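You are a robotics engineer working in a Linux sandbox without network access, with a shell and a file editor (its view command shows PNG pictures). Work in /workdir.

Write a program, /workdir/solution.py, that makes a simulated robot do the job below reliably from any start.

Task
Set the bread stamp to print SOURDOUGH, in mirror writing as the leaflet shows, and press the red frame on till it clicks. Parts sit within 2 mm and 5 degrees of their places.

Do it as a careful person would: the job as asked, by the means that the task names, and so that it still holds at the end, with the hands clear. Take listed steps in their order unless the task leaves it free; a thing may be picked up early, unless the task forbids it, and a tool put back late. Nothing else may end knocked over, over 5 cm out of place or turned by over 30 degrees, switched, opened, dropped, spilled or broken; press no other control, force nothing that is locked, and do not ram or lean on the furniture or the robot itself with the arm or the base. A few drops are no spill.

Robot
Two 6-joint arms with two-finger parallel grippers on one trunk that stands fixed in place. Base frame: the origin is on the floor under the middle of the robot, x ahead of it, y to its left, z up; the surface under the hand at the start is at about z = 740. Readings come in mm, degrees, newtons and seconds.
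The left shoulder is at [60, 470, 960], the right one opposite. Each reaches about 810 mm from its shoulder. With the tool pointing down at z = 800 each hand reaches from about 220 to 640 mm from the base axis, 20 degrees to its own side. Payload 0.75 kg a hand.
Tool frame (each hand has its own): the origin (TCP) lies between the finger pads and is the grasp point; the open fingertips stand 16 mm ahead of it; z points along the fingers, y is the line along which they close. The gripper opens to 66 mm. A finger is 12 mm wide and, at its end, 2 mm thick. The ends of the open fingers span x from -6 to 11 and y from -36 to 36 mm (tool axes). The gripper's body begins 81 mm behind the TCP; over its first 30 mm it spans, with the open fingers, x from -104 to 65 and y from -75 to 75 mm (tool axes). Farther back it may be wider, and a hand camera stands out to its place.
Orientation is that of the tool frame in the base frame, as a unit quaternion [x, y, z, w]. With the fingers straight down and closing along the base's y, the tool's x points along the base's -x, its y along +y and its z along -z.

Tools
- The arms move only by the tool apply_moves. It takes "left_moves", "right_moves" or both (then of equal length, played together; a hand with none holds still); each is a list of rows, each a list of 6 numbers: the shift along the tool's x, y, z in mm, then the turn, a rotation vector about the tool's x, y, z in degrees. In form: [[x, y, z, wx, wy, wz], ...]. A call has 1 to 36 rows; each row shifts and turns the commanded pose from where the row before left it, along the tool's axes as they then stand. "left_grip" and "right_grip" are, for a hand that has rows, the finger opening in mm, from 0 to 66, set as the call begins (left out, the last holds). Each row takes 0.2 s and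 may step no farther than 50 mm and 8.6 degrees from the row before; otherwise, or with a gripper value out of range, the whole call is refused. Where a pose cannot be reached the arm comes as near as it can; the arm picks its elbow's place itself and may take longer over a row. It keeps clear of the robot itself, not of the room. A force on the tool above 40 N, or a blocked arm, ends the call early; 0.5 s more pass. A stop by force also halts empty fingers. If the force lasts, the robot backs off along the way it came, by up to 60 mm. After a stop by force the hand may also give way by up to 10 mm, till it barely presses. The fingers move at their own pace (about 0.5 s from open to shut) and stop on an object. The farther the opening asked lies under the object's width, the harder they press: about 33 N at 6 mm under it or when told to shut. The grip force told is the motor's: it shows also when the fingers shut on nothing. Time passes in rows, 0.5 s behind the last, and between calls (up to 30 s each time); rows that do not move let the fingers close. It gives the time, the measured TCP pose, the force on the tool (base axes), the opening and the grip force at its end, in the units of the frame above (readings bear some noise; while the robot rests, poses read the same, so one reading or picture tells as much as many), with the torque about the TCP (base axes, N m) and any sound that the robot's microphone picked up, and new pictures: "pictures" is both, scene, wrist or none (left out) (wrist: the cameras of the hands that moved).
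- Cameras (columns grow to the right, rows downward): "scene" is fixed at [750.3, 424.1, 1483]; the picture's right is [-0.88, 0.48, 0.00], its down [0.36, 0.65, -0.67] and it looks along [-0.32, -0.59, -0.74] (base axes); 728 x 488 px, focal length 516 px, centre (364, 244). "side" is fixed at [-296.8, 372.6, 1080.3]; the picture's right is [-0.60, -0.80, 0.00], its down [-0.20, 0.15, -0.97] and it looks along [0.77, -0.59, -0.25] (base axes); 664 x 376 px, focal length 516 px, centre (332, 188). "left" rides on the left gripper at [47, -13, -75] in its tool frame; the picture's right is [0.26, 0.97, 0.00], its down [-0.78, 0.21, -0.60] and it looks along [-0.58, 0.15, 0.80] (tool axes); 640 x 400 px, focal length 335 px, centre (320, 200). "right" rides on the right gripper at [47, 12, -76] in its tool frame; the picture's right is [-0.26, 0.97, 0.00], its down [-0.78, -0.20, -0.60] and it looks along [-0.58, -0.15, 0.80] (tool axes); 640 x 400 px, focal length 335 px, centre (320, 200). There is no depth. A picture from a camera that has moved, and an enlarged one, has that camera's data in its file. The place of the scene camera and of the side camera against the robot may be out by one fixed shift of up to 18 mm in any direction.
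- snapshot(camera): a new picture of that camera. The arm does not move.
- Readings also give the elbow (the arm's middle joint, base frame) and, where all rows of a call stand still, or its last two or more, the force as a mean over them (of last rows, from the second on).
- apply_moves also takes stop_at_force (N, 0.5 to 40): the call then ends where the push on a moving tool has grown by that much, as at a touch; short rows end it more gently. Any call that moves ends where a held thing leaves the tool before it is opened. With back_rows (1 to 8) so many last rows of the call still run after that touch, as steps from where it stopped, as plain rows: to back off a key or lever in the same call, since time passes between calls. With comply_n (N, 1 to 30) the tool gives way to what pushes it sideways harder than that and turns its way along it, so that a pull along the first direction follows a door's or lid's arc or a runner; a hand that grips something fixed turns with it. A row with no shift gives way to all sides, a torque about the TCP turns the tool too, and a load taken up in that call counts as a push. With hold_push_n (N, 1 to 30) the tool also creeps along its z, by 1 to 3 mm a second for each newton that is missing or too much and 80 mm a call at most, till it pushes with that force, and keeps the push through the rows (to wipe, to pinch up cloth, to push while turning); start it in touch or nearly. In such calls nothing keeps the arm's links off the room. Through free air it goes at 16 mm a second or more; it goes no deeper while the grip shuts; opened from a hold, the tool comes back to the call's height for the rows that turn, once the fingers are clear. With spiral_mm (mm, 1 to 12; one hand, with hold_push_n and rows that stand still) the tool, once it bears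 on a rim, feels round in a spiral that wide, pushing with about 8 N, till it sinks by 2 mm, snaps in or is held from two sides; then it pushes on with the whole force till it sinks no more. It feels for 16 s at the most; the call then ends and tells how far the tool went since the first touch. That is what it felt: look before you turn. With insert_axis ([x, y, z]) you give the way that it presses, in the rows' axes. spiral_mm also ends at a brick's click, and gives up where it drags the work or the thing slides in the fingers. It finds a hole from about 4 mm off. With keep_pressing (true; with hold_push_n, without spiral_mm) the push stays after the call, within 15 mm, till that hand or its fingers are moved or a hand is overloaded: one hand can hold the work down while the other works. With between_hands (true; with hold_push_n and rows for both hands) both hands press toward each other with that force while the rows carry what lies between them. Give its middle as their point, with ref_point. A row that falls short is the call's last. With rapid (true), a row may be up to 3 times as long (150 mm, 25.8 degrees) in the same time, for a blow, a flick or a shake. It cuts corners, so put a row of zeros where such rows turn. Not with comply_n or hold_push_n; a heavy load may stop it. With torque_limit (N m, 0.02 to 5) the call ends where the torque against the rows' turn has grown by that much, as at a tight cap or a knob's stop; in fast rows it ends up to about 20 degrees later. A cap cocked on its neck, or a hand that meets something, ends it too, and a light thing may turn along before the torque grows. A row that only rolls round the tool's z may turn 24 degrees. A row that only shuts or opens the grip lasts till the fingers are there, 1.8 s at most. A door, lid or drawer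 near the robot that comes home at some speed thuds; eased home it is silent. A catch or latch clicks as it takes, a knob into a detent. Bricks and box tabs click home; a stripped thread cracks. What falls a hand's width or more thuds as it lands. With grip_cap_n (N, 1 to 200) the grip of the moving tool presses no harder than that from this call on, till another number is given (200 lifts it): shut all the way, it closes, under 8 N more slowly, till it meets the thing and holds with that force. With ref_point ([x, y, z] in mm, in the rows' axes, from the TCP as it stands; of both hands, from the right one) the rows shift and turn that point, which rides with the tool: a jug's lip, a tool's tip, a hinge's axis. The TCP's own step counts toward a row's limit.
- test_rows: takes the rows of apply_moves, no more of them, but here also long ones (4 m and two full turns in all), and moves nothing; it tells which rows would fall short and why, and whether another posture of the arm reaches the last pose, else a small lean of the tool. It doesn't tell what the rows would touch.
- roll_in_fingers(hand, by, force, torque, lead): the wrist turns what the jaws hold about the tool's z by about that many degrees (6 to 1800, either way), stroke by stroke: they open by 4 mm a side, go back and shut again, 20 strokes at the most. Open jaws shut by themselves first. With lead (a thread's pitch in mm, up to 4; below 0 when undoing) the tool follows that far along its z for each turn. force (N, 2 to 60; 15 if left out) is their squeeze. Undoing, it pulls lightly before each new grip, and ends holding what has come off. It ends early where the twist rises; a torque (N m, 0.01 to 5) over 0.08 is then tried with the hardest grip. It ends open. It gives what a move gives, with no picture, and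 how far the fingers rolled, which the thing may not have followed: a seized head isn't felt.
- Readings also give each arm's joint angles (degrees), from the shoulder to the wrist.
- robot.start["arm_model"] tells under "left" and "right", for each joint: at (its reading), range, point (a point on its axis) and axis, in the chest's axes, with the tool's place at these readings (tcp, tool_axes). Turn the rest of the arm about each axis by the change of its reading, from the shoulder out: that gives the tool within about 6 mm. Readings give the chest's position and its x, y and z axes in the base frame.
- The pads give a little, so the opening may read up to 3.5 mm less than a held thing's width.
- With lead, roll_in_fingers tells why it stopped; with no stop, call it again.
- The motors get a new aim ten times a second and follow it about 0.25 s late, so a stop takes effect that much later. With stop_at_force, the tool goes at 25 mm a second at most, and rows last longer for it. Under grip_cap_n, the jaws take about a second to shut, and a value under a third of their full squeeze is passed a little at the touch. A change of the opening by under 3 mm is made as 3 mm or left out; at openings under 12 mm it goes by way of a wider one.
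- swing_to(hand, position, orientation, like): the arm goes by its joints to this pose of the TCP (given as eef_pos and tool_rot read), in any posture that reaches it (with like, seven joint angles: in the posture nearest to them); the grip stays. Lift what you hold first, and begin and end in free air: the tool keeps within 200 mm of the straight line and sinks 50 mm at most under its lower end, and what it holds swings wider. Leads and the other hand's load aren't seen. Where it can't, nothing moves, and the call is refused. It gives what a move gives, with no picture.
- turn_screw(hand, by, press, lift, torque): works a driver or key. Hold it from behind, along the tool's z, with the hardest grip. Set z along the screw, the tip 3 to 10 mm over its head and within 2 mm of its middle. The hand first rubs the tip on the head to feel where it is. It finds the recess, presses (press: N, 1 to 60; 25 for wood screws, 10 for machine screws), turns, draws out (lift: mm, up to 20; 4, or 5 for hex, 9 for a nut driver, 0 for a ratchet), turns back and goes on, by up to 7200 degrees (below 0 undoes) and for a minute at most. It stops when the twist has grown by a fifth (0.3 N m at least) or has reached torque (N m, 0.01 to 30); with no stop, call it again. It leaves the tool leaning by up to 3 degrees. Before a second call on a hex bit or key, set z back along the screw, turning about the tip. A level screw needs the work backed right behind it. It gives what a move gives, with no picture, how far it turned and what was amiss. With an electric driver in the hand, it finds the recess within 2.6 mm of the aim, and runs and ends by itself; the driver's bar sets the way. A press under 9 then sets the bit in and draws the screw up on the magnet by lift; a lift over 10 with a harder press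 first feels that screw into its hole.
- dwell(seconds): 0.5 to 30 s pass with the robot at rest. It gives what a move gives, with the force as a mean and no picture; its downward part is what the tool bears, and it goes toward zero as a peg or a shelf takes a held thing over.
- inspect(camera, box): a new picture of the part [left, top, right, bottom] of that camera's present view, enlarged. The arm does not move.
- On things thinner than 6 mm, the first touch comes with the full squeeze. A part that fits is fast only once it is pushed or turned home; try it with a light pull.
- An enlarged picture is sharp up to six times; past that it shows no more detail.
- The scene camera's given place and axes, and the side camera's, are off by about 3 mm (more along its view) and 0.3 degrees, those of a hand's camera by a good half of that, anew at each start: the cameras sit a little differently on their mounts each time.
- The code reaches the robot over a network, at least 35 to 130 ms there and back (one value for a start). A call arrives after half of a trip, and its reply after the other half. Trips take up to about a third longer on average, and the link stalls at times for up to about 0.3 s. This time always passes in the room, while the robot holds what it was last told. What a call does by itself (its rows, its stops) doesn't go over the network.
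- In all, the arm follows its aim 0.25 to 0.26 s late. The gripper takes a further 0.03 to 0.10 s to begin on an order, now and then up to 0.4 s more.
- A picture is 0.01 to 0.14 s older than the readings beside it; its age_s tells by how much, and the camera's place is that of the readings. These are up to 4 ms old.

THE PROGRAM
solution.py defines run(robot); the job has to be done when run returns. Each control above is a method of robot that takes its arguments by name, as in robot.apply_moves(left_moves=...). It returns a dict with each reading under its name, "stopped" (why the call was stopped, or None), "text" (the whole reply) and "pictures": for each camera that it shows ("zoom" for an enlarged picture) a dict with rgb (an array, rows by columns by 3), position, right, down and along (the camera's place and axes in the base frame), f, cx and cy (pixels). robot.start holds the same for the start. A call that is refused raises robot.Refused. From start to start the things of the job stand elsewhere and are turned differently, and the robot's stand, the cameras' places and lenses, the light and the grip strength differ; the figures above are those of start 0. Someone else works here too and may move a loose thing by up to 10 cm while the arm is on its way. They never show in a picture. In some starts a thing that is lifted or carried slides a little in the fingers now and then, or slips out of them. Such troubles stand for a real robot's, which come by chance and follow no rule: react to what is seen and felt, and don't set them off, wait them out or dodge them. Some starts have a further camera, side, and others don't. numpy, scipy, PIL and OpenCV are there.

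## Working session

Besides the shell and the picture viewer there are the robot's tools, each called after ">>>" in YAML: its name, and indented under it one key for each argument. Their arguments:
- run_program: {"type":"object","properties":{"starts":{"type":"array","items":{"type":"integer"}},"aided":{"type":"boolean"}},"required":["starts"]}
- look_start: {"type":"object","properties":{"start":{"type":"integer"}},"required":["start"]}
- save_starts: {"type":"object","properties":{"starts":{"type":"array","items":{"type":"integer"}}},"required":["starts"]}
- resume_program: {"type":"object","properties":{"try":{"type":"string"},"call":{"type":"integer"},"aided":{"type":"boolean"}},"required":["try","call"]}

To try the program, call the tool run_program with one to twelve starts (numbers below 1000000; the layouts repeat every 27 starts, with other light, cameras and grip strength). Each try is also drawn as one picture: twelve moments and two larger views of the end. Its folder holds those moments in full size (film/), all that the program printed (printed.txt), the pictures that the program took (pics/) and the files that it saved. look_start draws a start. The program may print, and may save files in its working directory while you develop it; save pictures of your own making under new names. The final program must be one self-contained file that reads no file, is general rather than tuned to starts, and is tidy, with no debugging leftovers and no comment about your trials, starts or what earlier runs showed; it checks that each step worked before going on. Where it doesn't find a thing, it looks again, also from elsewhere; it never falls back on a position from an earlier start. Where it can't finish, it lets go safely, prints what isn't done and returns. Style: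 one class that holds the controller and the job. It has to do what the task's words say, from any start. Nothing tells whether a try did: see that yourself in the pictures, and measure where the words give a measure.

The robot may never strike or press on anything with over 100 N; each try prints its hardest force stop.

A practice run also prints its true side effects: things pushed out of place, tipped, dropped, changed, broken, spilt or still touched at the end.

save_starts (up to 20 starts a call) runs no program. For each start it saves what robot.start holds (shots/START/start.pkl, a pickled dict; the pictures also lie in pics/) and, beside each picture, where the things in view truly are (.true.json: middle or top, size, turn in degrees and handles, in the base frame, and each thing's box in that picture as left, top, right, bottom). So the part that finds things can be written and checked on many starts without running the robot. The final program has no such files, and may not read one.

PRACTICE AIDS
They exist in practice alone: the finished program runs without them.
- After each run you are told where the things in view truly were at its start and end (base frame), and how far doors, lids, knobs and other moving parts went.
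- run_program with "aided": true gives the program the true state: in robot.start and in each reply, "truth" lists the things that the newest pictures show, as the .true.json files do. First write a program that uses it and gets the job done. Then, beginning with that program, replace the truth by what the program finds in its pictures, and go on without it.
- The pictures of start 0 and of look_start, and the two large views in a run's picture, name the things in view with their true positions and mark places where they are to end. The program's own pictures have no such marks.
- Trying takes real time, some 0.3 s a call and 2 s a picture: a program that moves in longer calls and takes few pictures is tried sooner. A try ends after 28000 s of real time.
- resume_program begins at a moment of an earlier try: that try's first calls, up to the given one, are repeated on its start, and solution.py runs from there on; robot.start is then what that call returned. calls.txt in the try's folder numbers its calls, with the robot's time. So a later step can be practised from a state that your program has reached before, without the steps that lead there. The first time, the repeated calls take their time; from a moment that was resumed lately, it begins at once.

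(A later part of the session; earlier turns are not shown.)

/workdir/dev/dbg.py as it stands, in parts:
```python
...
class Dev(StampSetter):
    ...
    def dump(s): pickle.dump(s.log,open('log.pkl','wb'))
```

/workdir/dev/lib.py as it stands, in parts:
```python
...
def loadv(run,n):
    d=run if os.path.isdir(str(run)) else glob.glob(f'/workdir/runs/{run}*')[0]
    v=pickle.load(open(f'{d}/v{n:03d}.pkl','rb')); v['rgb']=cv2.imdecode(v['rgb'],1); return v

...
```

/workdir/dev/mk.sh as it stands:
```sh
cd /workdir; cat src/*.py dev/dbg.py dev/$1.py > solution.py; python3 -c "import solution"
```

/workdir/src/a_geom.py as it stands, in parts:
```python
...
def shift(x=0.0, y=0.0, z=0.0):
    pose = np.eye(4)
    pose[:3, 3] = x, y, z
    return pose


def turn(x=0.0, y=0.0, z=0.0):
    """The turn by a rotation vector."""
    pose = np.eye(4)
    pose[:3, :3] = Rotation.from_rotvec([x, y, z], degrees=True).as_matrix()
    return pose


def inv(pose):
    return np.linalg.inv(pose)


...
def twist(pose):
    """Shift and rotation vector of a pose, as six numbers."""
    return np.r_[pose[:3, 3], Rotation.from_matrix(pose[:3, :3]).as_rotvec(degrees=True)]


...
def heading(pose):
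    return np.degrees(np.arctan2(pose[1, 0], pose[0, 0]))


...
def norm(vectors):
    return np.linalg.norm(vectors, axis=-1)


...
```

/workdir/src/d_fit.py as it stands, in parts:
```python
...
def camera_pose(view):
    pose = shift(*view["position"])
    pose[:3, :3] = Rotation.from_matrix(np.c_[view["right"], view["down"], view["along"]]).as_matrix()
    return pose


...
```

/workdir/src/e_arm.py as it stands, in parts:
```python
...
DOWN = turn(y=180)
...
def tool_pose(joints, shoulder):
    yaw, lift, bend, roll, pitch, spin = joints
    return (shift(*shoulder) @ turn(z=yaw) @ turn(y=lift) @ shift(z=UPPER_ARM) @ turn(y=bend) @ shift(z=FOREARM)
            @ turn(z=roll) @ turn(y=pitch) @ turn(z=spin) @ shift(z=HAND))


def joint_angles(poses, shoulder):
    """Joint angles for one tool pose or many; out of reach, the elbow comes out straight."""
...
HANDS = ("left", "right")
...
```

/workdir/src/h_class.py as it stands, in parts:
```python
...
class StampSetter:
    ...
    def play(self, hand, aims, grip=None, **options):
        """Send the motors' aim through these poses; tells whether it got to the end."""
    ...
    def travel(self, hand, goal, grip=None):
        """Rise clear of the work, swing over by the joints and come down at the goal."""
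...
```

>>> run_program:
  starts: [0,8]

```text
start 0: the program ran to its end; ended at 196 s after 132 calls; force stops 0; side effects: bs o1 is still touched; picture: runs/014_start0/film.png
truly, at the start (base frame, mm): bread stamp block middle [479.0, -119.0, 758.0], turned -93.0 degrees; letter s block middle [495.0, 133.0, 753.0], turned -174.0 degrees; letter o block middle [345.0, -208.0, 753.0], turned 108.0 degrees; letter u block middle [320.0, -19.0, 753.0], turned 71.0 degrees; letter r block middle [412.0, -144.0, 753.0], turned 164.0 degrees; letter d block middle [557.0, 60.0, 753.0], turned -113.0 degrees; letter o block middle [380.0, -54.0, 753.0], turned 1.0 degrees; letter u block middle [419.0, -296.0, 753.0], turned 148.0 degrees; letter g block middle [306.0, -257.0, 753.0], turned -142.0 degrees; letter h block middle [384.0, 194.0, 753.0], turned -45.0 degrees; stamp frame middle [599.0, -123.0, 745.0], turned -94.0 degrees; letter y block middle [327.0, -105.0, 753.0], turned -85.0 degrees; letter e block middle [482.0, -285.0, 753.0], turned -98.0 degrees; thermometer middle [362.0, 255.0, 748.0], turned -82.0 degrees; green mailer right inner wall middle [402.0, 353.0, 741.0], turned to 0.0 degrees (shut 90.0, open 0.0); salt box middle [537.0, 330.0, 748.0], turned -98.0 degrees
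truly, at the end (base frame, mm): bread stamp block middle [479.0, -119.0, 758.0], turned -93.0 degrees; letter s block middle [475.0, -203.0, 774.0], turned 87.0 degrees; letter o block middle [477.0, -181.0, 781.0], turned -93.0 degrees; letter u block middle [320.0, -19.0, 753.0], turned 71.0 degrees; letter r block middle [412.0, -144.0, 753.0], turned 164.0 degrees; letter d block middle [557.0, 60.0, 753.0], turned -113.0 degrees; letter o block middle [380.0, -54.0, 753.0], turned 1.0 degrees; letter u block middle [419.0, -296.0, 753.0], turned 148.0 degrees; letter g block middle [306.0, -257.0, 753.0], turned -142.0 degrees; letter h block middle [384.0, 194.0, 753.0], turned -45.0 degrees; stamp frame middle [599.0, -123.0, 745.0], turned -94.0 degrees; letter e block middle [482.0, -285.0, 753.0], turned -98.0 degrees; letter y block middle [327.0, -105.0, 753.0], turned -85.0 degrees; green mailer right outer wall middle [402.0, 417.0, 741.0], turned to -0.0 degrees (shut 90.0, open 0.0); green mailer right wall top middle [402.0, 385.0, 741.0], turned to 0.0 degrees (shut 90.0, open 0.0); green mailer right inner wall middle [402.0, 353.0, 741.0], turned to 0.0 degrees (shut 90.0, open 0.0)
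truly, parts that move: green mailer right inner wall turns from 90 (shut) to 0 (open) degrees: 0 at the start, 0 to 0 on the way, 0 at the end; green mailer right front ear turns from 90 (shut) to 0 (open) degrees: -0 at the start, -0 to -0 on the way, -0 at the end; green mailer right outer wall turns from 90 (shut) to 0 (open) degrees: -0 at the start, -0 to -0 on the way, -0 at the end; green mailer right wall top turns from 90 (shut) to 0 (open) degrees: 0 at the start, 0 to 0 on the way, 0 at the end; green mailer right back ear turns from 90 (shut) to 0 (open) degrees: 0 at the start, 0 to 0 on the way, 0 at the end
02 0.1  0.06 0.03]
      v53 block 0.86 98
      v53 off [-0.78  1.26 14.05 -0.06 -0.04 -0.01]
   t=180.1 r n=1 err [1.   0.34 0.66] q [ 0.03 -0.09  0.03 -0.17 -0.27  0.09] F [3.9, 1.8, 0.8]  
      crept [0.29 0.57 0.24 0.08 0.09 0.05]
      v54 block 0.86 102
      v54 off [-0.95  1.32 11.2   0.29  0.32 -0.14]
   t=181.6 r n=1 err [-2.47 -0.83 -0.26] q [-0.02 -0.07  0.21  0.27  0.43 -0.13] F [-9.7, -6.5, 1.3]  
      crept [ 0.38  0.43  0.3  -0.03 -0.   -0.02]
      v55 block 0.88 100
      v55 off [ 0.87 -1.9  10.16 -0.51 -0.18 -0.01]
   t=183.1 r n=1 err [ 0.71  0.39 -0.44] q [ 0.   -0.01  0.11 -0.02 -0.41  0.01] F [-2.3, -1.4, -1.2]  
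      crept [ 0.38  0.28  0.05  0.    0.11 -0.03]
      v56 block 0.87 102
      v56 off [-1.23  1.18 10.48  0.21  0.3   0.04]
   t=184.6 r n=1 err [-0.19 -0.23  0.01] q [ 0.01  0.05 -0.11 -0.07  0.22 -0.03] F [6.7, 4.6, -2.4]  
      crept [0.28 0.29 0.25 0.   0.16 0.  ]
      v57 block 0.88 99
      v57 off [-0.02 -0.05 10.48 -0.06 -0.08  0.14]
   t=186.5 r n=3 err [0.7  0.58 3.12] q [ 0.05 -0.25 -0.2  -0.12  0.29  0.06] F [-4.3, -2.3, 10.1]  
      crept [ 0.47  0.31  0.11  0.05  0.05 -0.04]
      v58 block 0.88 97
      v58 off [-0.79  0.86  6.95  0.03 -0.09  0.11]
   t=188.0 r n=1 err [-2.05 -0.96 -2.25] q [ 0.02  0.29 -0.06  0.04  0.52  0.11] F [5.8, 3.4, -5.0]  
      crept [ 0.35  0.34  0.09 -0.    0.01  0.  ]
      v59 block 0.89 101
      v59 off [ 0.73 -1.81  8.26 -0.54 -0.18 -0.26]
   t=189.4 r n=1 err [-0.5  -0.13 -2.04] q [ 0.    0.08  0.3   0.06 -0.43  0.12] F [4.3, 3.2, -4.7]  
      crept [0.54 0.42 0.06 0.11 0.07 0.  ]
      v60 block 0.88 97
      v60 off [-0.6  -0.1   8.75 -0.16  0.12 -0.15]
   t=191.1 r n=2 err [1.17 0.81 3.5 ] q [ 0.04 -0.33 -0.13 -0.1   0.09  0.24] F [2.1, 0.2, 11.3]  
      crept [0.47 0.3  0.16 0.06 0.09 0.04]
      v61 block 0.9 95
      v61 off [-1.28  1.31  7.25  0.27  0.06  0.07]
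   t=192.6 r n=1 err [-2.19 -0.96 -3.01] q [ 0.09  0.17  0.34 -0.13 -0.04  0.13] F [7.2, 5.7, -5.9]  
      crept [ 0.26  0.48 -0.03  0.05  0.15  0.04]
      v62 block 0.89 101
      v62 off [ 0.68 -1.63  7.65 -0.27 -0.07 -0.19]
   t=194.1 r n=1 err [-1.3  -0.35 -1.37] q [ 0.06  0.02  0.25 -0.04 -0.09  0.21] F [0.9, 0.1, -5.1]  
      v63 block 0.89 100
      v63 off [ 0.3  -0.89  9.33 -0.09 -0.07 -0.14]
   t=195.9 r n=3 err [0.62 0.53 3.03] q [ 0.09 -0.47  0.24 -0.23 -0.27  0.43] F [-3.9, -2.6, 7.9]  
MISHAP the O would not go into its place
seated S t 195.9

start 8: the program ran to its end; ended at 112 s after 66 calls; force stops 0; side effects: bs s0 is still touched; bs s0 does not stay where it was left; picture: runs/014_start8/film.png
truly, at the start (base frame, mm): bread stamp block middle [428.0, 83.0, 758.0], turned 70.0 degrees; letter s block middle [292.0, 10.0, 753.0], turned 77.0 degrees; letter o block middle [583.0, 17.0, 753.0], turned -104.0 degrees; letter u block middle [549.0, -396.0, 753.0], turned -156.0 degrees; letter r block middle [584.0, 85.0, 753.0], turned -34.0 degrees; letter d block middle [406.0, -319.0, 753.0], turned -133.0 degrees; letter o block middle [306.0, 64.0, 753.0], turned -70.0 degrees; letter u block middle [369.0, -147.0, 753.0], turned 63.0 degrees; letter g block middle [415.0, -155.0, 753.0], turned -143.0 degrees; letter h block middle [353.0, -67.0, 753.0], turned -101.0 degrees; stamp frame middle [550.0, -191.0, 745.0], turned 86.0 degrees; letter y block middle [327.0, -105.0, 753.0], turned -85.0 degrees; thermometer middle [362.0, 255.0, 748.0], turned -82.0 degrees; letter e block middle [482.0, -285.0, 753.0], turned -98.0 degrees; green mailer right inner wall middle [401.0, 354.0, 741.0], turned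 to 0.0 degrees (shut 90.0, open 0.0); green mailer right wall top middle [401.0, 385.0, 741.0], turned to 0.0 degrees (shut 90.0, open 0.0)
truly, at the end (base frame, mm): bread stamp block middle [428.0, 83.0, 758.0], turned 70.0 degrees; letter s block middle [396.0, 12.0, 807.0], turned 71.0 degrees; letter o block middle [583.0, 17.0, 753.0], turned -104.0 degrees; letter u block middle [549.0, -396.0, 753.0], turned -156.0 degrees; letter r block middle [584.0, 85.0, 753.0], turned -34.0 degrees; letter d block middle [406.0, -319.0, 753.0], turned -133.0 degrees; letter o block middle [306.0, 64.0, 753.0], turned -70.0 degrees; letter u block middle [369.0, -147.0, 753.0], turned 63.0 degrees; letter g block middle [415.0, -155.0, 753.0], turned -143.0 degrees; letter h block middle [353.0, -67.0, 753.0], turned -101.0 degrees; stamp frame middle [550.0, -191.0, 745.0], turned 86.0 degrees; letter y block middle [327.0, -105.0, 753.0], turned -85.0 degrees; thermometer middle [362.0, 255.0, 748.0], turned -82.0 degrees; letter e block middle [482.0, -285.0, 753.0], turned -98.0 degrees; green mailer right inner wall middle [401.0, 354.0, 741.0], turned to 0.0 degrees (shut 90.0, open 0.0); salt box middle [537.0, 330.0, 748.0], turned -98.0 degrees
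truly, parts that move: green mailer right inner wall turns from 90 (shut) to 0 (open) degrees: 0 at the start, 0 to 0 on the way, 0 at the end; green mailer right wall top turns from 90 (shut) to 0 (open) degrees: 0 at the start, 0 to 0 on the way, 0 at the end; green mailer right front ear turns from 90 (shut) to 0 (open) degrees: -0 at the start, -0 to -0 on the way, -0 at the end; green mailer right outer wall turns from 90 (shut) to 0 (open) degrees: -0 at the start, -0 to -0 on the way, -0 at the end; green mailer front wall turns from 90 (shut) to 0 (open) degrees: 0 at the start, 0 to 0 on the way, 0 at the end; green mailer right lid wing turns from 90 (shut) to 0 (open) degrees: 0 at the start, 0 to 0 on the way, 0 at the end
6  -4.08] q [ 0.35  0.08  0.52 -0.11 -0.09 -0.2 ] F [0.3, 0.8, -0.3]  
      crept [-1.44 -1.38 -0.62  0.07 -0.    0.08]
t 67.4 [('U', array([ 374., -156.]), 61), ('S', array([304.,  18.]), 72), ('G', array([ 413., -157.]), -147), ('H', array([362., -66.]), 82), ('E', array([ 486., -296.]), -101), ('Y', array([ 341., -107.]), -88), ('D', array([ 408., -325.]), -137), ('U', array([ 549., -400.]), -158), ('O', array([589.,  21.]), 79), ('R', array([586.,  90.]), -31), ('O', array([312.,  55.]), 113), ('block', array([429.,  89.]), -107), ('frame', array([ 553., -208.]), -96)]
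TAKE left S [304.  18.] 72 grasp [-1.  0. 29.  0. -5.  0.] q [ -62.   58.   63.    1.   60. -135.] cpu 29.6
   t=86.1 l n=43 err [-1.    2.65 -4.98] q [ 0.03  0.25  0.59  0.03 -0.31  0.67] F [1.0, -0.1, 3.5]  
      crept [-1.3   0.05 -0.35  0.07 -0.04  0.06]
MISHAP the S is not where it was
   t=90.0 l n=7 err [-1.8  -1.   -4.07] q [-0.24  0.32  0.16  0.1  -0.12 -0.09] F [5.6, -7.4, 0.1]  
      crept [-1.35  0.02 -0.25  0.04 -0.04  0.1 ]
TAKE left S [318. -42.] 75 grasp [ 1.  0. 29.  0.  5.  0.] q [ -61.   66.   46.   -8.   64. -132.] cpu 33.3
   t=95.5 l n=7 err [ 0.57 -0.21 -0.34] q [ 0.05  0.24 -0.4  -0.01  0.27 -0.13] F [-0.5, 1.5, 2.5]  
      crept [-1.42  0.11 -0.23  0.04  0.07  0.05]
   t=98.4 l n=3 err [2.06 1.37 0.86] q [ 0.17 -0.08 -0.04  0.24  0.19 -0.26] F [-0.1, -1.0, 2.6]  
      crept [-1.26  0.25 -0.42 -0.01 -0.04  0.05]
   t=100.6 l n=5 err [ 2.23 -0.48  1.81] q [ 0.19  0.01 -0.37 -0.05  0.17 -0.04] F [0.1, -0.5, 2.6]  
   t=101.8 l n=1 err [-0.97  0.82 -1.69] q [-0.01 -0.09  0.53 -0.13 -0.41  0.28] F [2.8, -4.3, -1.7]  
   t=103.0 l n=1 err [-0.67 -0.08  1.41] q [-0.06 -0.07 -0.16  0.02  0.38  0.18] F [-4.9, 10.6, 0.8]  
   t=106.1 l n=3 err [-0.3  0.1 -1.5] q [-0.06  0.1   0.11  0.11 -0.17  0.24] F [1.6, -0.8, -5.6]  
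   width 17.9
   t=108.2 l n=5 err [-4.55 -1.71 -2.  ] q [-0.58  0.29 -0.16  0.19  0.25 -0.66] F [-0.7, 0.6, -2.7]  
      crept [-0.97  0.2  -0.46  0.    0.04  0.08]
      v40 load moved [-0.43  0.01 -0.44 -0.47  0.07 -1.75]
       pitch [0, -1, -4, 18, -10, -24, -29] 0.66
      v40 off [-48.45  85.41  94.75   0.36  -0.09  -3.48]
   t=111.6 l n=9 err [0.73 0.41 1.09] q [ 0.19 -0.37  0.54 -0.34 -0.5   0.12] F [1.9, -2.2, 3.4]  
      crept [-1.35 -0.   -0.42  0.01 -0.01  0.02]
      v41 load moved [-0.35 -0.17  1.05  0.   -0.19  0.37]
      v41 block 0.19 57
MISHAP the block is not where it was
seated  t 111.6
```

```bash
cd /workdir && grep -h crept runs/014_start8/printed.txt | head -30; echo; grep -v "^$" runs/014_start0/printed.txt | cut -c1-150 | sed -n '1,200p' | grep -v "block 0" | tail -n +12 | head -110
```

```text
      crept [ 0.23  0.12  0.4   0.08  0.   -0.06]
      crept [ 0.23  0.    0.5  -0.02  0.05 -0.  ]
      crept [ 0.48  0.09  0.41 -0.02  0.09  0.05]
      crept [-0.29 -1.87  0.2  -0.08  0.02  0.1 ]
      crept [ 0.14  0.17  0.55 -0.04 -0.   -0.04]
      crept [-1.44 -1.38 -0.62  0.07 -0.    0.08]
      crept [-1.3   0.05 -0.35  0.07 -0.04  0.06]
      crept [-1.35  0.02 -0.25  0.04 -0.04  0.1 ]
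      crept [-1.42  0.11 -0.23  0.04  0.07  0.05]
      crept [-1.26  0.25 -0.42 -0.01 -0.04  0.05]
      crept [-0.97  0.2  -0.46  0.    0.04  0.08]
      crept [-1.35 -0.   -0.42  0.01 -0.01  0.02]

   t=43.8 r n=16 err [ 0.4  -0.9   0.95] q [-0.55 -0.12 -0.18  0.39 -0.02 -0.45] F [1.4, 0.0, -0.2]  
   t=51.0 r n=11 err [-2.8 -3.3 -1.2] q [-0.12 -0.34  0.7  -0.    0.28  0.07] F [-8.1, -5.4, -2.1]  
      crept [ 1.2  -0.04  0.47  0.15 -0.04  0.01]
      crept [ 0.2  -0.35 -0.25  0.05  0.02  0.01]
   t=59.4 r n=15 err [ 1.4 -0.2 -2.5] q [-0.09  0.37 -0.23  0.15 -0.21 -0.48] F [3.7, -0.3, 2.1]  
      crept [ 0.64  0.19  0.26 -0.    0.02  0.01]
t 59.4 [('H', array([386., 196.]), 133), ('S', array([495., 130.]), 4), ('D', array([554.,  57.]), -116), ('U', array([ 409., -295.]), 150), ('G', arr
TAKE left S [495. 130.] 4 grasp [-0.  0. 28.  0. -0.  0.] q [-39.  65.  48.   2.  67. -43.] cpu 30.1
   t=71.0 r n=11 err [ 1.3  -1.72  1.3 ] q [-0.2  -0.2  -0.09 -0.28 -0.24 -0.15] F [3.8, -1.2, 0.6]  
   t=74.9 l n=14 err [-2.47  0.82 -3.99] q [-0.11  0.05  0.71  0.04 -0.34  0.03] F [0.9, -0.6, 3.5]  
   t=78.3 l n=3 err [ 0.04  0.98 -3.2 ] q [ 0.12  0.45 -0.24 -0.11  0.15 -0.11] F [-1.1, -0.7, 3.0]  
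   t=80.4 l n=4 err [ 2.29  0.78 -0.21] q [ 0.19  0.36 -0.67  0.06  0.37  0.04] F [0.3, 0.9, 3.0]  
   t=81.6 l n=1 err [ 0.79  1.28 -2.11] q [ 0.16  0.41 -0.38 -0.01  0.28  0.02] F [10.2, -8.7, -5.2]  
   t=82.8 l n=1 err [-0.41 -0.22 -0.31] q [-0.01  0.17 -0.28 -0.1   0.34  0.01] F [13.4, -9.4, -4.8]  
   t=85.9 l n=3 err [-0.5  0.5  0. ] q [ 0.01 -0.16  0.31  0.   -0.15 -0.11] F [0.4, -0.2, -6.2]  
   width 17.8
   t=89.4 l n=12 err [-3.42 -0.12  0.8 ] q [-0.32 -0.69  1.18  0.06 -0.79  0.29] F [1.2, -1.0, 3.0]  
      crept [-0.23  1.06 -0.49  0.08 -0.1   0.05]
      v34 load moved [-0.19  1.63  0.39  0.9  -0.69  0.01]
   t=91.3 l n=3 err [ 0.39  1.12 -0.94] q [ 0.1   0.13 -0.06 -0.    0.18 -0.04] F [-4.0, 5.7, 2.0]  
   t=93.1 l n=4 err [ 2.69 -1.68  6.36] q [ 0.12 -0.62 -0.11  0.03 -0.06  0.08] F [1.5, 0.5, 9.3]  
   t=94.3 l n=1 err [ 0.8 -0.6  0.7] q [-0.01  0.04 -0.21  0.12  0.06 -0.06] F [1.7, -2.9, -1.4]  
   t=98.0 l n=5 err [ 1.1 -1.5  1. ] q [-0.04  0.32 -0.82  0.12  0.49 -0.32] F [1.5, 0.1, -4.9]  
TAKE right S [372.  32.] 60 grasp [ -2.   0.  29.   0. -10.   0.] q [57. 66. 48.  3. 57. -4.] cpu 32.3
   t=102.1 l n=15 err [-0.2  -0.42  5.29] q [-0.13 -0.95 -0.17  0.04 -0.07 -0.13] F [3.4, -2.1, 3.2]  
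   t=106.8 r n=18 err [-3.24 -2.05 -8.7 ] q [ 0.12  0.36  0.97  0.15 -0.67  0.19] F [0.1, 1.6, 3.1]  
      crept [ 0.13 -0.48 -0.05  0.13 -0.13  0.04]
   t=109.2 r n=3 err [-1.74 -0.74 -2.98] q [ 0.11  0.29 -0.02 -0.04  0.24  0.23] F [-0.9, -0.7, 2.6]  
   t=111.3 r n=4 err [-2.03 -0.07 -3.17] q [ 0.17  0.55 -0.53 -0.07  0.66  0.2 ] F [-4.8, -8.7, 2.8]  
   t=112.5 r n=1 err [ 1.07  0.93 -1.37] q [-0.01  0.42 -0.56 -0.09  0.1  -0.06] F [8.4, 14.1, -5.2]  
   t=113.8 r n=1 err [ 0.47  0.43 -0.97] q [-0.03  0.18 -0.15  0.05 -0.11 -0.15] F [6.0, 10.1, -5.3]  
   t=116.8 r n=3 err [-0.1 -1.1  1.2] q [-0.04 -0.21  0.15 -0.04  0.23 -0.27] F [0.8, 1.1, -5.9]  
   width 17.8
   t=123.4 r n=27 err [ 2.31 -0.05  4.  ] q [-0.19  0.17 -1.13  0.2   0.68 -0.21] F [-7.9, -5.0, 0.4]  
       pitch [0, 1, 12, 37, 11, -5, -13] 0.85
      v37 off [19.4  81.91 72.84  1.38 -0.5  -0.12]
   t=126.8 r n=8 err [-0.4   0.41 -1.  ] q [ 0.03 -0.2   0.56  0.07 -0.75 -0.06] F [1.4, 0.7, 2.4]  
      crept [ 0.32  0.3   0.24 -0.02  0.07  0.03]
      v38 off [ 2.06 -0.19 31.34  0.16  0.37  0.55]
   t=128.7 r n=3 err [ 1.76 -0.72  0.73] q [-0.16 -0.28  0.34 -0.08 -0.67  0.16] F [-7.3, -6.3, 2.5]  
      v39 off [ 0.13  2.25 13.97  0.19  0.5  -0.16]
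   t=130.2 r n=1 err [-1.33  0.1  -1.13] q [ 0.13 -0.03  0.31 -0.1  -0.2  -0.15] F [3.1, 0.6, 2.5]  
      v40 off [-0.16 -1.06  9.68 -0.12  0.04  0.33]
   t=131.7 r n=1 err [-0.08  0.84  2.6 ] q [ 0.13 -0.05 -0.44 -0.1   0.68  0.32] F [-6.2, -5.5, -0.8]  
      crept [0.21 0.34 0.27 0.07 0.16 0.  ]
      v41 off [-0.86  0.09 13.06 -0.17 -0.04 -0.18]
   t=133.8 r n=4 err [-0.53  0.02 -2.33] q [-0.03  0.25  0.02  0.17 -0.13  0.07] F [-0.9, -0.9, 3.4]  
      crept [0.03 0.49 0.14 0.07 0.1  0.06]
      v42 load moved [-1.46  0.15  0.77 -0.01  1.85  0.05]
      v42 off [-1.4  -0.08  2.   -0.27  1.98 -0.14]
   t=135.7 r n=3 err [-0.11  0.87  4.28] q [ 0.13 -0.47 -0.01 -0.08  0.33  0.19] F [-10.3, -7.2, 8.4]  
      crept [0.34 0.42 0.04 0.07 0.1  0.03]
      v43 load moved [ 1.14 -0.09 -0.66  0.13 -1.24  0.23]
      v43 off [-0.2   0.47  0.65  0.29 -1.08  0.15]
   t=137.2 r n=1 err [-0.42 -0.21  0.21] q [ 0.06 -0.02  0.02 -0.13  0.13  0.07] F [2.5, 2.8, -0.2]  
   t=140.5 r n=5 err [-0.8 -0.2  0. ] q [-0.02 -0.13  0.24  0.13 -0.08  0.28] F [0.1, 1.6, -4.6]  
TAKE right O [ 342. -217.] 109 grasp [-0.  0. 28.  0. -0.  0.] q [ 40.  38. 103.   5.  39. -73.] cpu 35.1
   t=148.3 r n=33 err [ 1.01 -0.4   0.6 ] q [-0.15 -0.08 -0.02  0.03 -0.04  0.02] F [0.8, -0.2, 2.6]  
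   t=151.1 r n=3 err [-0.41 -2.34 -2.42] q [-0.19  0.3   0.11 -0.08  0.04 -0.56] F [-1.6, -2.8, 3.2]  
      crept [ 0.38 -0.48 -0.07  0.21  0.01  0.08]
   t=153.2 r n=4 err [2.14 1.55 1.02] q [ 0.01  0.03 -0.36 -0.15 -0.01  0.13] F [-2.3, -2.7, 4.1]  
   t=154.4 r n=1 err [0.74 0.45 0.72] q [ 0.08  0.04 -0.31 -0.33  0.36  0.34] F [6.2, 3.7, -4.3]  
   t=157.5 r n=3 err [0.9 0.8 2.7] q [ 0.08 -0.38 -0.04 -0.21  0.02  0.23] F [1.1, -0.9, -4.7]  
   width 17.8
   t=165.3 r n=33 err [-2.97  1.49 -0.4 ] q [ 0.15 -0.26  0.57  0.35 -0.   -0.51] F [-9.7, -4.6, -0.2]  
      crept [ 0.65  0.24  0.4  -0.04  0.1   0.04]
      v46 load moved [ 1.39  0.4   0.31 -0.36 -0.27 -0.29]
       pitch [3, -26, -8, 90, -11, 11, 15] 0.82
      v46 off [15.65 76.15 94.48 -0.34 -1.33 -0.61]
   t=168.7 r n=8 err [ 0.3  -0.43 -4.62] q [-0.05  0.37  0.29 -0.   -0.74  0.19] F [1.7, 0.8, 2.7]  
      crept [ 0.23  0.4  -0.18  0.1   0.12  0.05]
      v47 off [ 2.75  0.53 28.26 -0.2   0.17  0.23]
   t=170.6 r n=3 err [ 0.25 -0.17 -2.22] q [-0.07  0.27 -0.04  0.12 -0.17 -0.49] F [-2.5, -3.0, 2.8]  
      v48 off [-0.03  0.27 11.46 -0.12  0.38  0.33]
   t=172.7 r n=4 err [0.57 0.28 2.95] q [-0.08 -0.37  0.07  0.2   0.    0.39] F [-4.2, -4.2, 6.6]  
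      v49 off [-0.85  0.76  6.82 -0.02  0.28 -0.66]
   t=174.2 r n=1 err [-1.52 -0.84 -0.67] q [ 0.    0.08 -0.    0.02  0.44  0.33] F [0.6, -0.1, -5.6]  
      crept [ 0.49  0.17  0.05  0.01  0.05 -0.01]
      v50 off [ 0.84 -1.27  9.67 -0.35  0.01 -0.39]
   t=175.7 r n=1 err [2.79 1.12 3.11] q [-0.05 -0.05 -0.59 -0.07  0.2   0.31] F [-3.5, -2.7, -1.4]  
      v51 off [-2.18  3.02 13.92  0.33  0.4  -0.23]
   t=177.1 r n=1 err [-1.44 -1.14 -1.22] q [ 0.   -0.06  0.37 -0.05 -0.07  0.15] F [1.8, 0.8, -1.2]  
      crept [ 0.3   0.48  0.11  0.02  0.12 -0.09]
      v52 off [ 1.15 -1.03  9.38 -0.08 -0.03 -0.13]
   t=178.6 r n=1 err [0.99 0.3  3.19] q [-0.02 -0.19 -0.34 -0.06  0.44  0.09] F [-8.9, -6.4, 1.6]  
      crept [0.53 0.31 0.02 0.1  0.06 0.03]
      v53 off [-0.78  1.26 14.05 -0.06 -0.04 -0.01]
   t=180.1 r n=1 err [1.   0.34 0.66] q [ 0.03 -0.09  0.03 -0.17 -0.27  0.09] F [3.9, 1.8, 0.8]  
      crept [0.29 0.57 0.24 0.08 0.09 0.05]
      v54 off [-0.95  1.32 11.2   0.29  0.32 -0.14]
   t=181.6 r n=1 err [-2.47 -0.83 -0.26] q [-0.02 -0.07  0.21  0.27  0.43 -0.13] F [-9.7, -6.5, 1.3]  
      crept [ 0.38  0.43  0.3  -0.03 -0.   -0.02]
      v55 off [ 0.87 -1.9  10.16 -0.51 -0.18 -0.01]
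   t=183.1 r n=1 err [ 0.71  0.39 -0.44] q [ 0.   -0.01  0.11 -0.02 -0.41  0.01] F [-2.3, -1.4, -1.2]  
      crept [ 0.38  0.28  0.05  0.    0.11 -0.03]
      v56 off [-1.23  1.18 10.48  0.21  0.3   0.04]
   t=184.6 r n=1 err [-0.19 -0.23  0.01] q [ 0.01  0.05 -0.11 -0.07  0.22 -0.03] F [6.7, 4.6, -2.4]  
      crept [0.28 0.29 0.25 0.   0.16 0.  ]
      v57 off [-0.02 -0.05 10.48 -0.06 -0.08  0.14]
   t=186.5 r n=3 err [0.7  0.58 3.12] q [ 0.05 -0.25 -0.2  -0.12  0.29  0.06] F [-4.3, -2.3, 10.1]  
      crept [ 0.47  0.31  0.11  0.05  0.05 -0.04]
      v58 off [-0.79  0.86  6.95  0.03 -0.09  0.11]
   t=188.0 r n=1 err [-2.05 -0.96 -2.25] q [ 0.02  0.29 -0.06  0.04  0.52  0.11] F [5.8, 3.4, -5.0]  
      crept [ 0.35  0.34  0.09 -0.    0.01  0.  ]
      v59 off [ 0.73 -1.81  8.26 -0.54 -0.18 -0.26]
   t=189.4 r n=1 err [-0.5  -0.13 -2.04] q [ 0.    0.08  0.3   0.06 -0.43  0.12] F [4.3, 3.2, -4.7]  
      crept [0.54 0.42 0.06 0.11 0.07 0.  ]
      v60 off [-0.6  -0.1   8.75 -0.16  0.12 -0.15]
   t=191.1 r n=2 err [1.17 0.81 3.5 ] q [ 0.04 -0.33 -0.13 -0.1   0.09  0.24] F [2.1, 0.2, 11.3]  
      crept [0.47 0.3  0.16 0.06 0.09 0.04]
```

```bash
cd /workdir && cat > /tmp/a.py <<'E'
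exec(open('/workdir/dev/lib.py').read())
for run in ('013_start8','013_start0'):
  for hand in HANDS:
    print(run,hand)
    last=None
    for n in range(1,60):
        try: v=loadv(run,n)
        except: break
        if v['hand']!=hand: continue
        c=inv(v['tool'])@camera_pose(v)
        if last is None: c0=c
        if last is None or norm(c[:3,3]-last)>.25: print('  ',n,c[:3,3],twist(inv(c0)@c)[3:],'head',round(heading(v['tool'])),v['tool'][:3,3].round(),v['age_s'])
        last=c[:3,3]
L=pickle.load(open('runs/014_start0/log.pkl','rb'))
for hand,t,q0,a0,path,a,q,F,r,w,free,sag in L[-20:]:
    print(round(t,1),len(path),'da',a-a0,'dq',q-q0,'q-a',q-a)
E
python3 /tmp/a.py | cut -c1-170
```

```text
013_start8 left
   16 [ 47.59 -12.94 -76.07] [-0.  0. -0.] head 90 [430. 160. 978.] 0.052
   26 [ 46.75 -12.41 -76.76] [ 0.21  0.05 -0.02] head 1 [560. 165. 975.] 0.042
   27 [ 47.26 -12.4  -76.69] [0.26 0.16 0.07] head 1 [560. 165. 975.] 0.052
   30 [ 46.43 -13.09 -76.46] [ 0.08  0.02 -0.1 ] head 0 [496. 318. 979.] 0.05
   42 [ 47.02 -12.91 -76.3 ] [ 0.05 -0.04 -0.1 ] head 31 [560. 244. 975.] 0.027
   43 [ 47.61 -13.41 -76.14] [ 0.06 -0.02 -0.05] head 59 [561. 318. 980.] 0.034
   46 [ 46.59 -12.25 -76.43] [ 0.07  0.03 -0.07] head -30 [301. 161. 982.] 0.023
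   47 [ 46.34 -12.39 -76.33] [ 0.05  0.02 -0.07] head -30 [301. 161. 982.] 0.039
013_start8 right
   1 [ 47.5   12.27 -76.01] [-0.  0. -0.] head 180 [ 364. -162.  982.] 0.027
   5 [ 47.6   12.12 -76.16] [0.09 0.1  0.12] head 180 [ 433. -401.  982.] 0.025
   8 [ 47.78  12.91 -76.03] [ 0.09 -0.05 -0.02] head -30 [427. -80. 975.] 0.044
   9 [ 47.98  12.82 -76.39] [ 0.09 -0.11 -0.04] head -30 [427. -80. 975.] 0.031
   20 [ 47.52  12.07 -76.48] [0.1  0.03 0.02] head -151 [ 429. -322.  977.] 0.042
   24 [ 47.03  12.42 -76.26] [ 0.19 -0.02  0.04] head 121 [ 495. -478.  980.] 0.046
   33 [ 47.61  12.5  -76.28] [0.06 0.05 0.1 ] head -180 [ 298. -243.  978.] 0.049
   36 [ 47.54  12.26 -75.81] [-0.02  0.03 -0.03] head -120 [ 559. -479.  977.] 0.026
   38 [ 47.59  12.64 -75.94] [ 0.11 -0.05  0.01] head -30 [ 562. -238.  976.] 0.032
013_start0 left
   12 [ 47.47 -13.85 -76.68] [ 0. -0. -0.] head 120 [430. 243. 977.] 0.02
   30 [ 48.37 -13.05 -76.33] [-0.12 -0.13 -0.09] head -176 [494. 133. 820.] 0.031
   31 [ 48.14 -12.72 -76.77] [-0.19 -0.18 -0.09] head -176 [494. 133. 788.] 0.027
   32 [ 48.42 -11.71 -76.27] [-0.12 -0.21 -0.14] head -120 [374.  33. 802.] 0.038
013_start0 right
   1 [ 47.43  12.41 -76.91] [ 0. -0.  0.] head -150 [ 365. -243.  984.] 0.021
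   5 [ 47.61  12.26 -76.6 ] [-0.07 -0.1  -0.09] head -60 [364. -79. 978.] 0.037
   10 [ 47.54  12.7  -76.71] [ 0.05  0.1  -0.05] head 150 [ 497. -319.  976.] 0.043
   16 [ 47.53  12.4  -76.69] [-0.05 -0.1  -0.03] head -90 [ 301. -481.  981.] 0.037
   22 [ 47.78  12.25 -76.83] [-0.01 -0.05 -0.12] head -30 [ 493. -244.  978.] 0.048
   29 [ 47.4   12.42 -76.63] [-0.08 -0.05 -0.06] head -120 [ 560. -482.  976.] 0.028
   33 [ 47.3   12.   -75.98] [-0.11 -0.05  0.04] head -120 [366.  29. 817.] 0.049
   35 [ 46.9   12.46 -76.6 ] [0.12 0.06 0.04] head 89 [ 474. -205.  856.] 0.041
   36 [ 47.04  12.73 -76.62] [0.13 0.05 0.05] head 89 [ 472. -203.  828.] 0.03
   37 [ 46.76  12.56 -76.63] [0.15 0.   0.01] head 89 [ 472. -202.  806.] 0.03
   38 [ 46.85  13.25 -76.8 ] [ 0.22 -0.11 -0.02] head 88 [ 472. -203.  802.] 0.034
   39 [ 47.26  12.68 -76.62] [ 0.05 -0.02 -0.07] head 88 [ 474. -204.  797.] 0.036
   40 [ 46.55  13.39 -77.9 ] [0.19 0.02 0.04] head 88 [ 473. -204.  804.] 0.04
   41 [ 46.98  12.71 -76.42] [ 0.08  0.02 -0.04] head 88 [ 475. -204.  803.] 0.031
   42 [ 46.75  12.56 -76.55] [-0.03 -0.11 -0.02] head 88 [ 473. -205.  800.] 0.035
   43 [ 46.8  13.  -76.7] [ 0.15 -0.02 -0.02] head 88 [ 473. -203.  802.] 0.02
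   44 [ 46.91  12.65 -76.88] [ 0.09  0.01 -0.07] head 88 [ 473. -204.  791.] 0.035
   45 [ 46.82  12.59 -76.43] [ 0.08 -0.03  0.07] head 88 [ 474. -203.  791.] 0.024
   47 [ 47.2   12.2  -76.89] [-0.   -0.16 -0.02] head -71 [ 347. -209.  790.] 0.034
   48 [ 47.38  12.86 -76.38] [ 0.1  -0.03 -0.06] head 89 [ 471. -184.  854.] 0.018
   49 [ 46.88  12.74 -76.75] [ 0.03 -0.   -0.  ] head 88 [ 474. -205.  826.] 0.018
   50 [ 47.35  12.73 -76.77] [ 0.11 -0.    0.07] head 89 [ 476. -203.  818.] 0.031
   52 [ 46.92  12.93 -76.55] [ 0.13  0.05 -0.07] head 89 [ 480. -202.  817.] 0.05
   53 [ 47.37  12.69 -76.4 ] [ 0.16 -0.    0.01] head 90 [ 482. -199.  815.] 0.02
157.5 3 da [ 0.04 -4.82 -1.4   0.07  4.8   0.4 ] dq [ 0.08 -4.54 -0.54 -0.53  4.68  0.67] q-a [-0.04  1.77  0.67 -0.39  0.02  0.14]
165.3 33 da [-13.9   26.44 -64.45  -1.49  39.84 188.35] dq [-13.78  25.54 -64.31  -1.15  40.02 187.89] q-a [ 0.08  0.86  0.81 -0.05  0.2  -0.32]
168.7 8 da [  5.38  -9.36  31.7    1.63 -22.46   3.05] dq [  5.25  -9.77  31.4    1.36 -22.92   3.5 ] q-a [-0.03  0.54  0.42 -0.24 -0.34  0.19]
170.6 3 da [ 0.55  1.75 -0.11 -0.19 -2.02  0.89] dq [ 0.34  1.8   0.19 -0.11 -2.02  0.15] q-a [-0.31  0.66  0.54  0.   -0.21 -0.64]
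172.7 4 da [-0.02  0.98 -0.1  -0.26 -0.82  0.46] dq [ 0.11  0.43  0.2  -0.21 -0.82  1.07] q-a [-0.21  0.18  0.72  0.19 -0.14 -0.05]
174.2 1 da [ 0.03 -2.36  0.15 -0.05  1.01 -0.38] dq [ 0.08 -0.42  0.07 -0.27  1.   -0.09] q-a [-0.18  2.23  0.52  0.05 -0.1   0.19]
175.7 1 da [ 0.12  0.67 -0.95 -0.15  0.09  0.14] dq [ 0.04 -0.09 -0.76 -0.3   0.12  0.13] q-a [-0.25  1.54  0.59 -0.04 -0.04  0.17]
177.1 1 da [-0.08  0.19  1.3   0.02 -0.23 -0.13] dq [ 0.05 -0.07  1.06 -0.19 -0.26  0.01] q-a [-0.17  1.33  0.3  -0.07 -0.1   0.18]
178.6 1 da [ 0.    0.57 -1.32  0.17  0.66 -0.08] dq [ 0.03 -0.12 -0.78 -0.1   0.73  0.05] q-a [-0.18  0.73  0.71 -0.22 -0.03  0.12]
180.1 1 da [-0.08 -0.35  1.23  0.18 -0.84 -0.05] dq [ 0.04 -0.1   0.74 -0.15 -1.06  0.05] q-a [-0.08  1.12 -0.03 -0.43 -0.08  0.18]
181.6 1 da [ 0.05  0.42 -0.68 -0.2   0.76 -0.07] dq [ 0.02 -0.03  0.21  0.15  0.8  -0.17] q-a [-0.17  0.81  0.63  0.06  0.06  0.01]
183.1 1 da [-0.01 -0.59 -0.12 -0.08 -0.65  0.17] dq [ 0.02 -0.08  0.1  -0.17 -0.86  0.1 ] q-a [-0.11  1.44  0.69 -0.04 -0.13 -0.06]
184.6 1 da [-0.   -0.14  0.36 -0.06  0.54  0.07] dq [ 0.03 -0.03 -0.02 -0.22  0.56  0.1 ] q-a [-0.1   1.59  0.23 -0.11 -0.14 -0.13]
186.5 3 da [-0.1   1.93  0.25  0.36 -1.4  -0.2 ] dq [ 0.03  0.35  0.1  -0.05 -0.7   0.11] q-a [-0.02  0.05  0.06 -0.37  0.46  0.06]
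188.0 1 da [-0.1  -2.34  0.1   0.13  1.04 -0.  ] dq [-0.04 -0.32  0.27  0.13  0.77  0.12] q-a [ 0.04  2.2   0.03 -0.29  0.29  0.1 ]
189.4 1 da [ 0.19  0.08 -0.59 -0.39 -0.09 -0.17] dq [ 0.03 -0.22  0.32 -0.12 -0.7  -0.02] q-a [-0.11  1.99  0.78 -0.02 -0.26  0.26]
191.1 2 da [-0.02  2.24  0.71  0.04 -1.02  0.08] dq [ 0.06  0.07  0.17 -0.3  -0.69  0.18] q-a [-0.06 -0.02 -0.04 -0.23  0.26  0.28]
192.6 1 da [-0.22 -2.32 -0.13  0.33  1.13  0.14] dq [ 0.01 -0.33  0.52 -0.03  0.53  0.08] q-a [ 0.15  2.07  0.43 -0.47 -0.27  0.18]
194.1 1 da [ 0.16  0.05 -1.02 -0.31  0.24 -0.14] dq [ 0.06 -0.16 -0.08 -0.16  0.17  0.11] q-a [-0.01  1.93  1.24 -0.14 -0.32  0.32]
195.9 3 da [-0.02  2.33  0.54  0.22 -1.15 -0.07] dq [ 0.06  0.16  0.23 -0.21 -1.01  0.21] q-a [ 0.04 -0.16  0.79 -0.47 -0.1   0.52]
```

```bash
cd /workdir && cat > dev/e7.py <<'E'
def run(robot):
    s=Dev(robot); out=[]
    for hand,y in (('right',-200),('left',150)):
        s.travel(hand,shift(480,y,860)@turn(z=90)@DOWN)
        a=joint_angles(s.aim[hand],s.shoulder[hand])
        for j,k in ((4,1),(3,1),(5,1),(0,1),(2,1.5),(1,3)):
            for d in (.6,.4,.15,.15,-.15,-.15,-.15,-.15,-.15,-.5,-.3,.3,.3,-.3):
                a=a.copy(); a[j]+=d*k
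                s.play(hand,[tool_pose(a,s.shoulder[hand])],**({'pictures':'wrist'} if hand=='right' else {}))
                cam=camera_pose(s.state['pictures'][hand]) if hand=='right' else None
                out.append((hand,j,a,s.reading[hand],s.state[hand+'_joint angles'],cam,s.shoulder[hand]))
    pickle.dump(out,open('steps.pkl','wb')); print("\n"*40)
E
sh dev/mk.sh e7
```

```text
(no output)
```

>>> run_program:
  starts: [0,8]

```text
start 0: the program ran to its end; ended at 227 s after 174 calls; force stops 0; side effects: none; picture: runs/015_start0/film.png
truly, at the start (base frame, mm): bread stamp block middle [479.0, -119.0, 758.0], turned -93.0 degrees; letter s block middle [495.0, 133.0, 753.0], turned -174.0 degrees; letter o block middle [345.0, -208.0, 753.0], turned 108.0 degrees; letter u block middle [320.0, -19.0, 753.0], turned 71.0 degrees; letter r block middle [412.0, -144.0, 753.0], turned 164.0 degrees; letter d block middle [557.0, 60.0, 753.0], turned -113.0 degrees; letter o block middle [380.0, -54.0, 753.0], turned 1.0 degrees; letter u block middle [419.0, -296.0, 753.0], turned 148.0 degrees; letter g block middle [306.0, -257.0, 753.0], turned -142.0 degrees; letter h block middle [384.0, 194.0, 753.0], turned -45.0 degrees; stamp frame middle [599.0, -123.0, 745.0], turned -94.0 degrees; letter y block middle [327.0, -105.0, 753.0], turned -85.0 degrees; letter e block middle [482.0, -285.0, 753.0], turned -98.0 degrees; thermometer middle [362.0, 255.0, 748.0], turned -82.0 degrees; green mailer right inner wall middle [402.0, 353.0, 741.0], turned to 0.0 degrees (shut 90.0, open 0.0); salt box middle [537.0, 330.0, 748.0], turned -98.0 degrees
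truly, at the end (base frame, mm): bread stamp block middle [539.0, -90.0, 758.0], turned -93.0 degrees; letter s block middle [495.0, 133.0, 753.0], turned -174.0 degrees; letter o block middle [345.0, -208.0, 753.0], turned 108.0 degrees; letter u block middle [320.0, -19.0, 753.0], turned 71.0 degrees; letter r block middle [412.0, -144.0, 753.0], turned 164.0 degrees; letter d block middle [557.0, 60.0, 753.0], turned -113.0 degrees; letter o block middle [380.0, -54.0, 753.0], turned 1.0 degrees; letter u block middle [419.0, -296.0, 753.0], turned 148.0 degrees; letter g block middle [306.0, -257.0, 753.0], turned -142.0 degrees; letter h block middle [384.0, 194.0, 753.0], turned -45.0 degrees; stamp frame middle [599.0, -123.0, 745.0], turned -94.0 degrees; thermometer middle [362.0, 255.0, 748.0], turned -82.0 degrees; salt box middle [537.0, 330.0, 748.0], turned -98.0 degrees; green mailer right inner wall middle [402.0, 353.0, 741.0], turned to 0.0 degrees (shut 90.0, open 0.0); green mailer right wall top middle [402.0, 385.0, 741.0], turned to 0.0 degrees (shut 90.0, open 0.0); green mailer right back ear middle [483.0, 426.0, 741.0], turned to 0.0 degrees (shut 90.0, open 0.0)
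truly, parts that move: green mailer right inner wall turns from 90 (shut) to 0 (open) degrees: 0 at the start, 0 to 0 on the way, 0 at the end; green mailer right front ear turns from 90 (shut) to 0 (open) degrees: -0 at the start, -0 to -0 on the way, -0 at the end; green mailer right outer wall turns from 90 (shut) to 0 (open) degrees: -0 at the start, -0 to -0 on the way, -0 at the end; green mailer right wall top turns from 90 (shut) to 0 (open) degrees: 0 at the start, 0 to 0 on the way, 0 at the end; green mailer right back ear turns from 90 (shut) to 0 (open) degrees: 0 at the start, 0 to 0 on the way, 0 at the end
   t=4.9 l n=13 err [-0.5  -2.02  3.  ] q [-0.51 -0.8   0.13  0.08 -0.37 -0.75] F [6.1, -2.8, 3.7]  
   t=9.9 r n=15 err [ 0.5 -0.3 -0.2] q [-0.06  0.06 -0.07 -0.    0.01  0.02] F [-4.9, -2.9, -0.5]  
   t=119.0 r n=16 err [1.9  2.18 2.5 ] q [ 0.34 -0.26 -0.24  0.06 -0.44  0.11] F [4.0, 0.0, 2.1]  
   t=122.9 l n=14 err [0.4 4.8 0.8] q [ 0.47 -0.34  0.47 -0.07  0.23  0.97] F [-7.5, 5.8, 1.0]

start 8: the program ran to its end; ended at 223 s after 174 calls; force stops 0; side effects: none; picture: runs/015_start8/film.png
truly, at the start (base frame, mm): bread stamp block middle [428.0, 83.0, 758.0], turned 70.0 degrees; letter s block middle [292.0, 10.0, 753.0], turned 77.0 degrees; letter o block middle [583.0, 17.0, 753.0], turned -104.0 degrees; letter u block middle [549.0, -396.0, 753.0], turned -156.0 degrees; letter r block middle [584.0, 85.0, 753.0], turned -34.0 degrees; letter d block middle [406.0, -319.0, 753.0], turned -133.0 degrees; letter o block middle [306.0, 64.0, 753.0], turned -70.0 degrees; letter u block middle [369.0, -147.0, 753.0], turned 63.0 degrees; letter g block middle [415.0, -155.0, 753.0], turned -143.0 degrees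; letter h block middle [353.0, -67.0, 753.0], turned -101.0 degrees; stamp frame middle [550.0, -191.0, 745.0], turned 86.0 degrees; letter y block middle [327.0, -105.0, 753.0], turned -85.0 degrees; thermometer middle [362.0, 255.0, 748.0], turned -82.0 degrees; letter e block middle [482.0, -285.0, 753.0], turned -98.0 degrees; green mailer right inner wall middle [401.0, 354.0, 741.0], turned to 0.0 degrees (shut 90.0, open 0.0); green mailer right wall top middle [401.0, 385.0, 741.0], turned to 0.0 degrees (shut 90.0, open 0.0)
truly, at the end (base frame, mm): bread stamp block middle [428.0, 83.0, 758.0], turned 70.0 degrees; letter s block middle [292.0, 10.0, 753.0], turned 77.0 degrees; letter o block middle [583.0, 17.0, 753.0], turned -104.0 degrees; letter u block middle [549.0, -396.0, 753.0], turned -156.0 degrees; letter r block middle [584.0, 85.0, 753.0], turned -34.0 degrees; letter d block middle [406.0, -319.0, 753.0], turned -133.0 degrees; letter o block middle [306.0, 64.0, 753.0], turned -70.0 degrees; letter u block middle [369.0, -147.0, 753.0], turned 63.0 degrees; letter g block middle [415.0, -155.0, 753.0], turned -143.0 degrees; letter h block middle [353.0, -67.0, 753.0], turned -101.0 degrees; stamp frame middle [550.0, -191.0, 745.0], turned 86.0 degrees; thermometer middle [362.0, 255.0, 748.0], turned -82.0 degrees; salt box middle [537.0, 330.0, 748.0], turned -98.0 degrees; green mailer right inner wall middle [401.0, 354.0, 741.0], turned to 0.0 degrees (shut 90.0, open 0.0); green mailer right wall top middle [401.0, 385.0, 741.0], turned to 0.0 degrees (shut 90.0, open 0.0); green mailer right back ear middle [483.0, 427.0, 741.0], turned to 0.0 degrees (shut 90.0, open 0.0)
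truly, parts that move: green mailer right inner wall turns from 90 (shut) to 0 (open) degrees: 0 at the start, 0 to 0 on the way, 0 at the end; green mailer right wall top turns from 90 (shut) to 0 (open) degrees: 0 at the start, 0 to 0 on the way, 0 at the end; green mailer right front ear turns from 90 (shut) to 0 (open) degrees: -0 at the start, -0 to -0 on the way, -0 at the end; green mailer right outer wall turns from 90 (shut) to 0 (open) degrees: -0 at the start, -0 to -0 on the way, -0 at the end; green mailer front wall turns from 90 (shut) to 0 (open) degrees: 0 at the start, 0 to 0 on the way, 0 at the end; green mailer right back ear turns from 90 (shut) to 0 (open) degrees: 0 at the start, 0 to 0 on the way, 0 at the end
   t=4.3 l n=10 err [ 0.6 -1.3  4.8] q [-0.11 -0.54 -0.44 -0.2   0.13 -0.2 ] F [4.8, -2.0, 1.7]  
   t=9.1 r n=14 err [-0.2  0.7  2.7] q [ 0.14 -0.42  0.2  -0.17 -0.16  0.53] F [-5.2, -3.2, 0.9]  
   t=116.7 r n=16 err [1.3 1.  3.6] q [ 0.13 -0.52 -0.22  0.05 -0.31 -0.68] F [2.7, 0.7, 1.6]  
   t=120.6 l n=14 err [-1.3  3.6 -2.7] q [ 0.17 -0.35  1.19  0.15 -0.63  0.45] F [-7.3, 6.5, 0.6]
```

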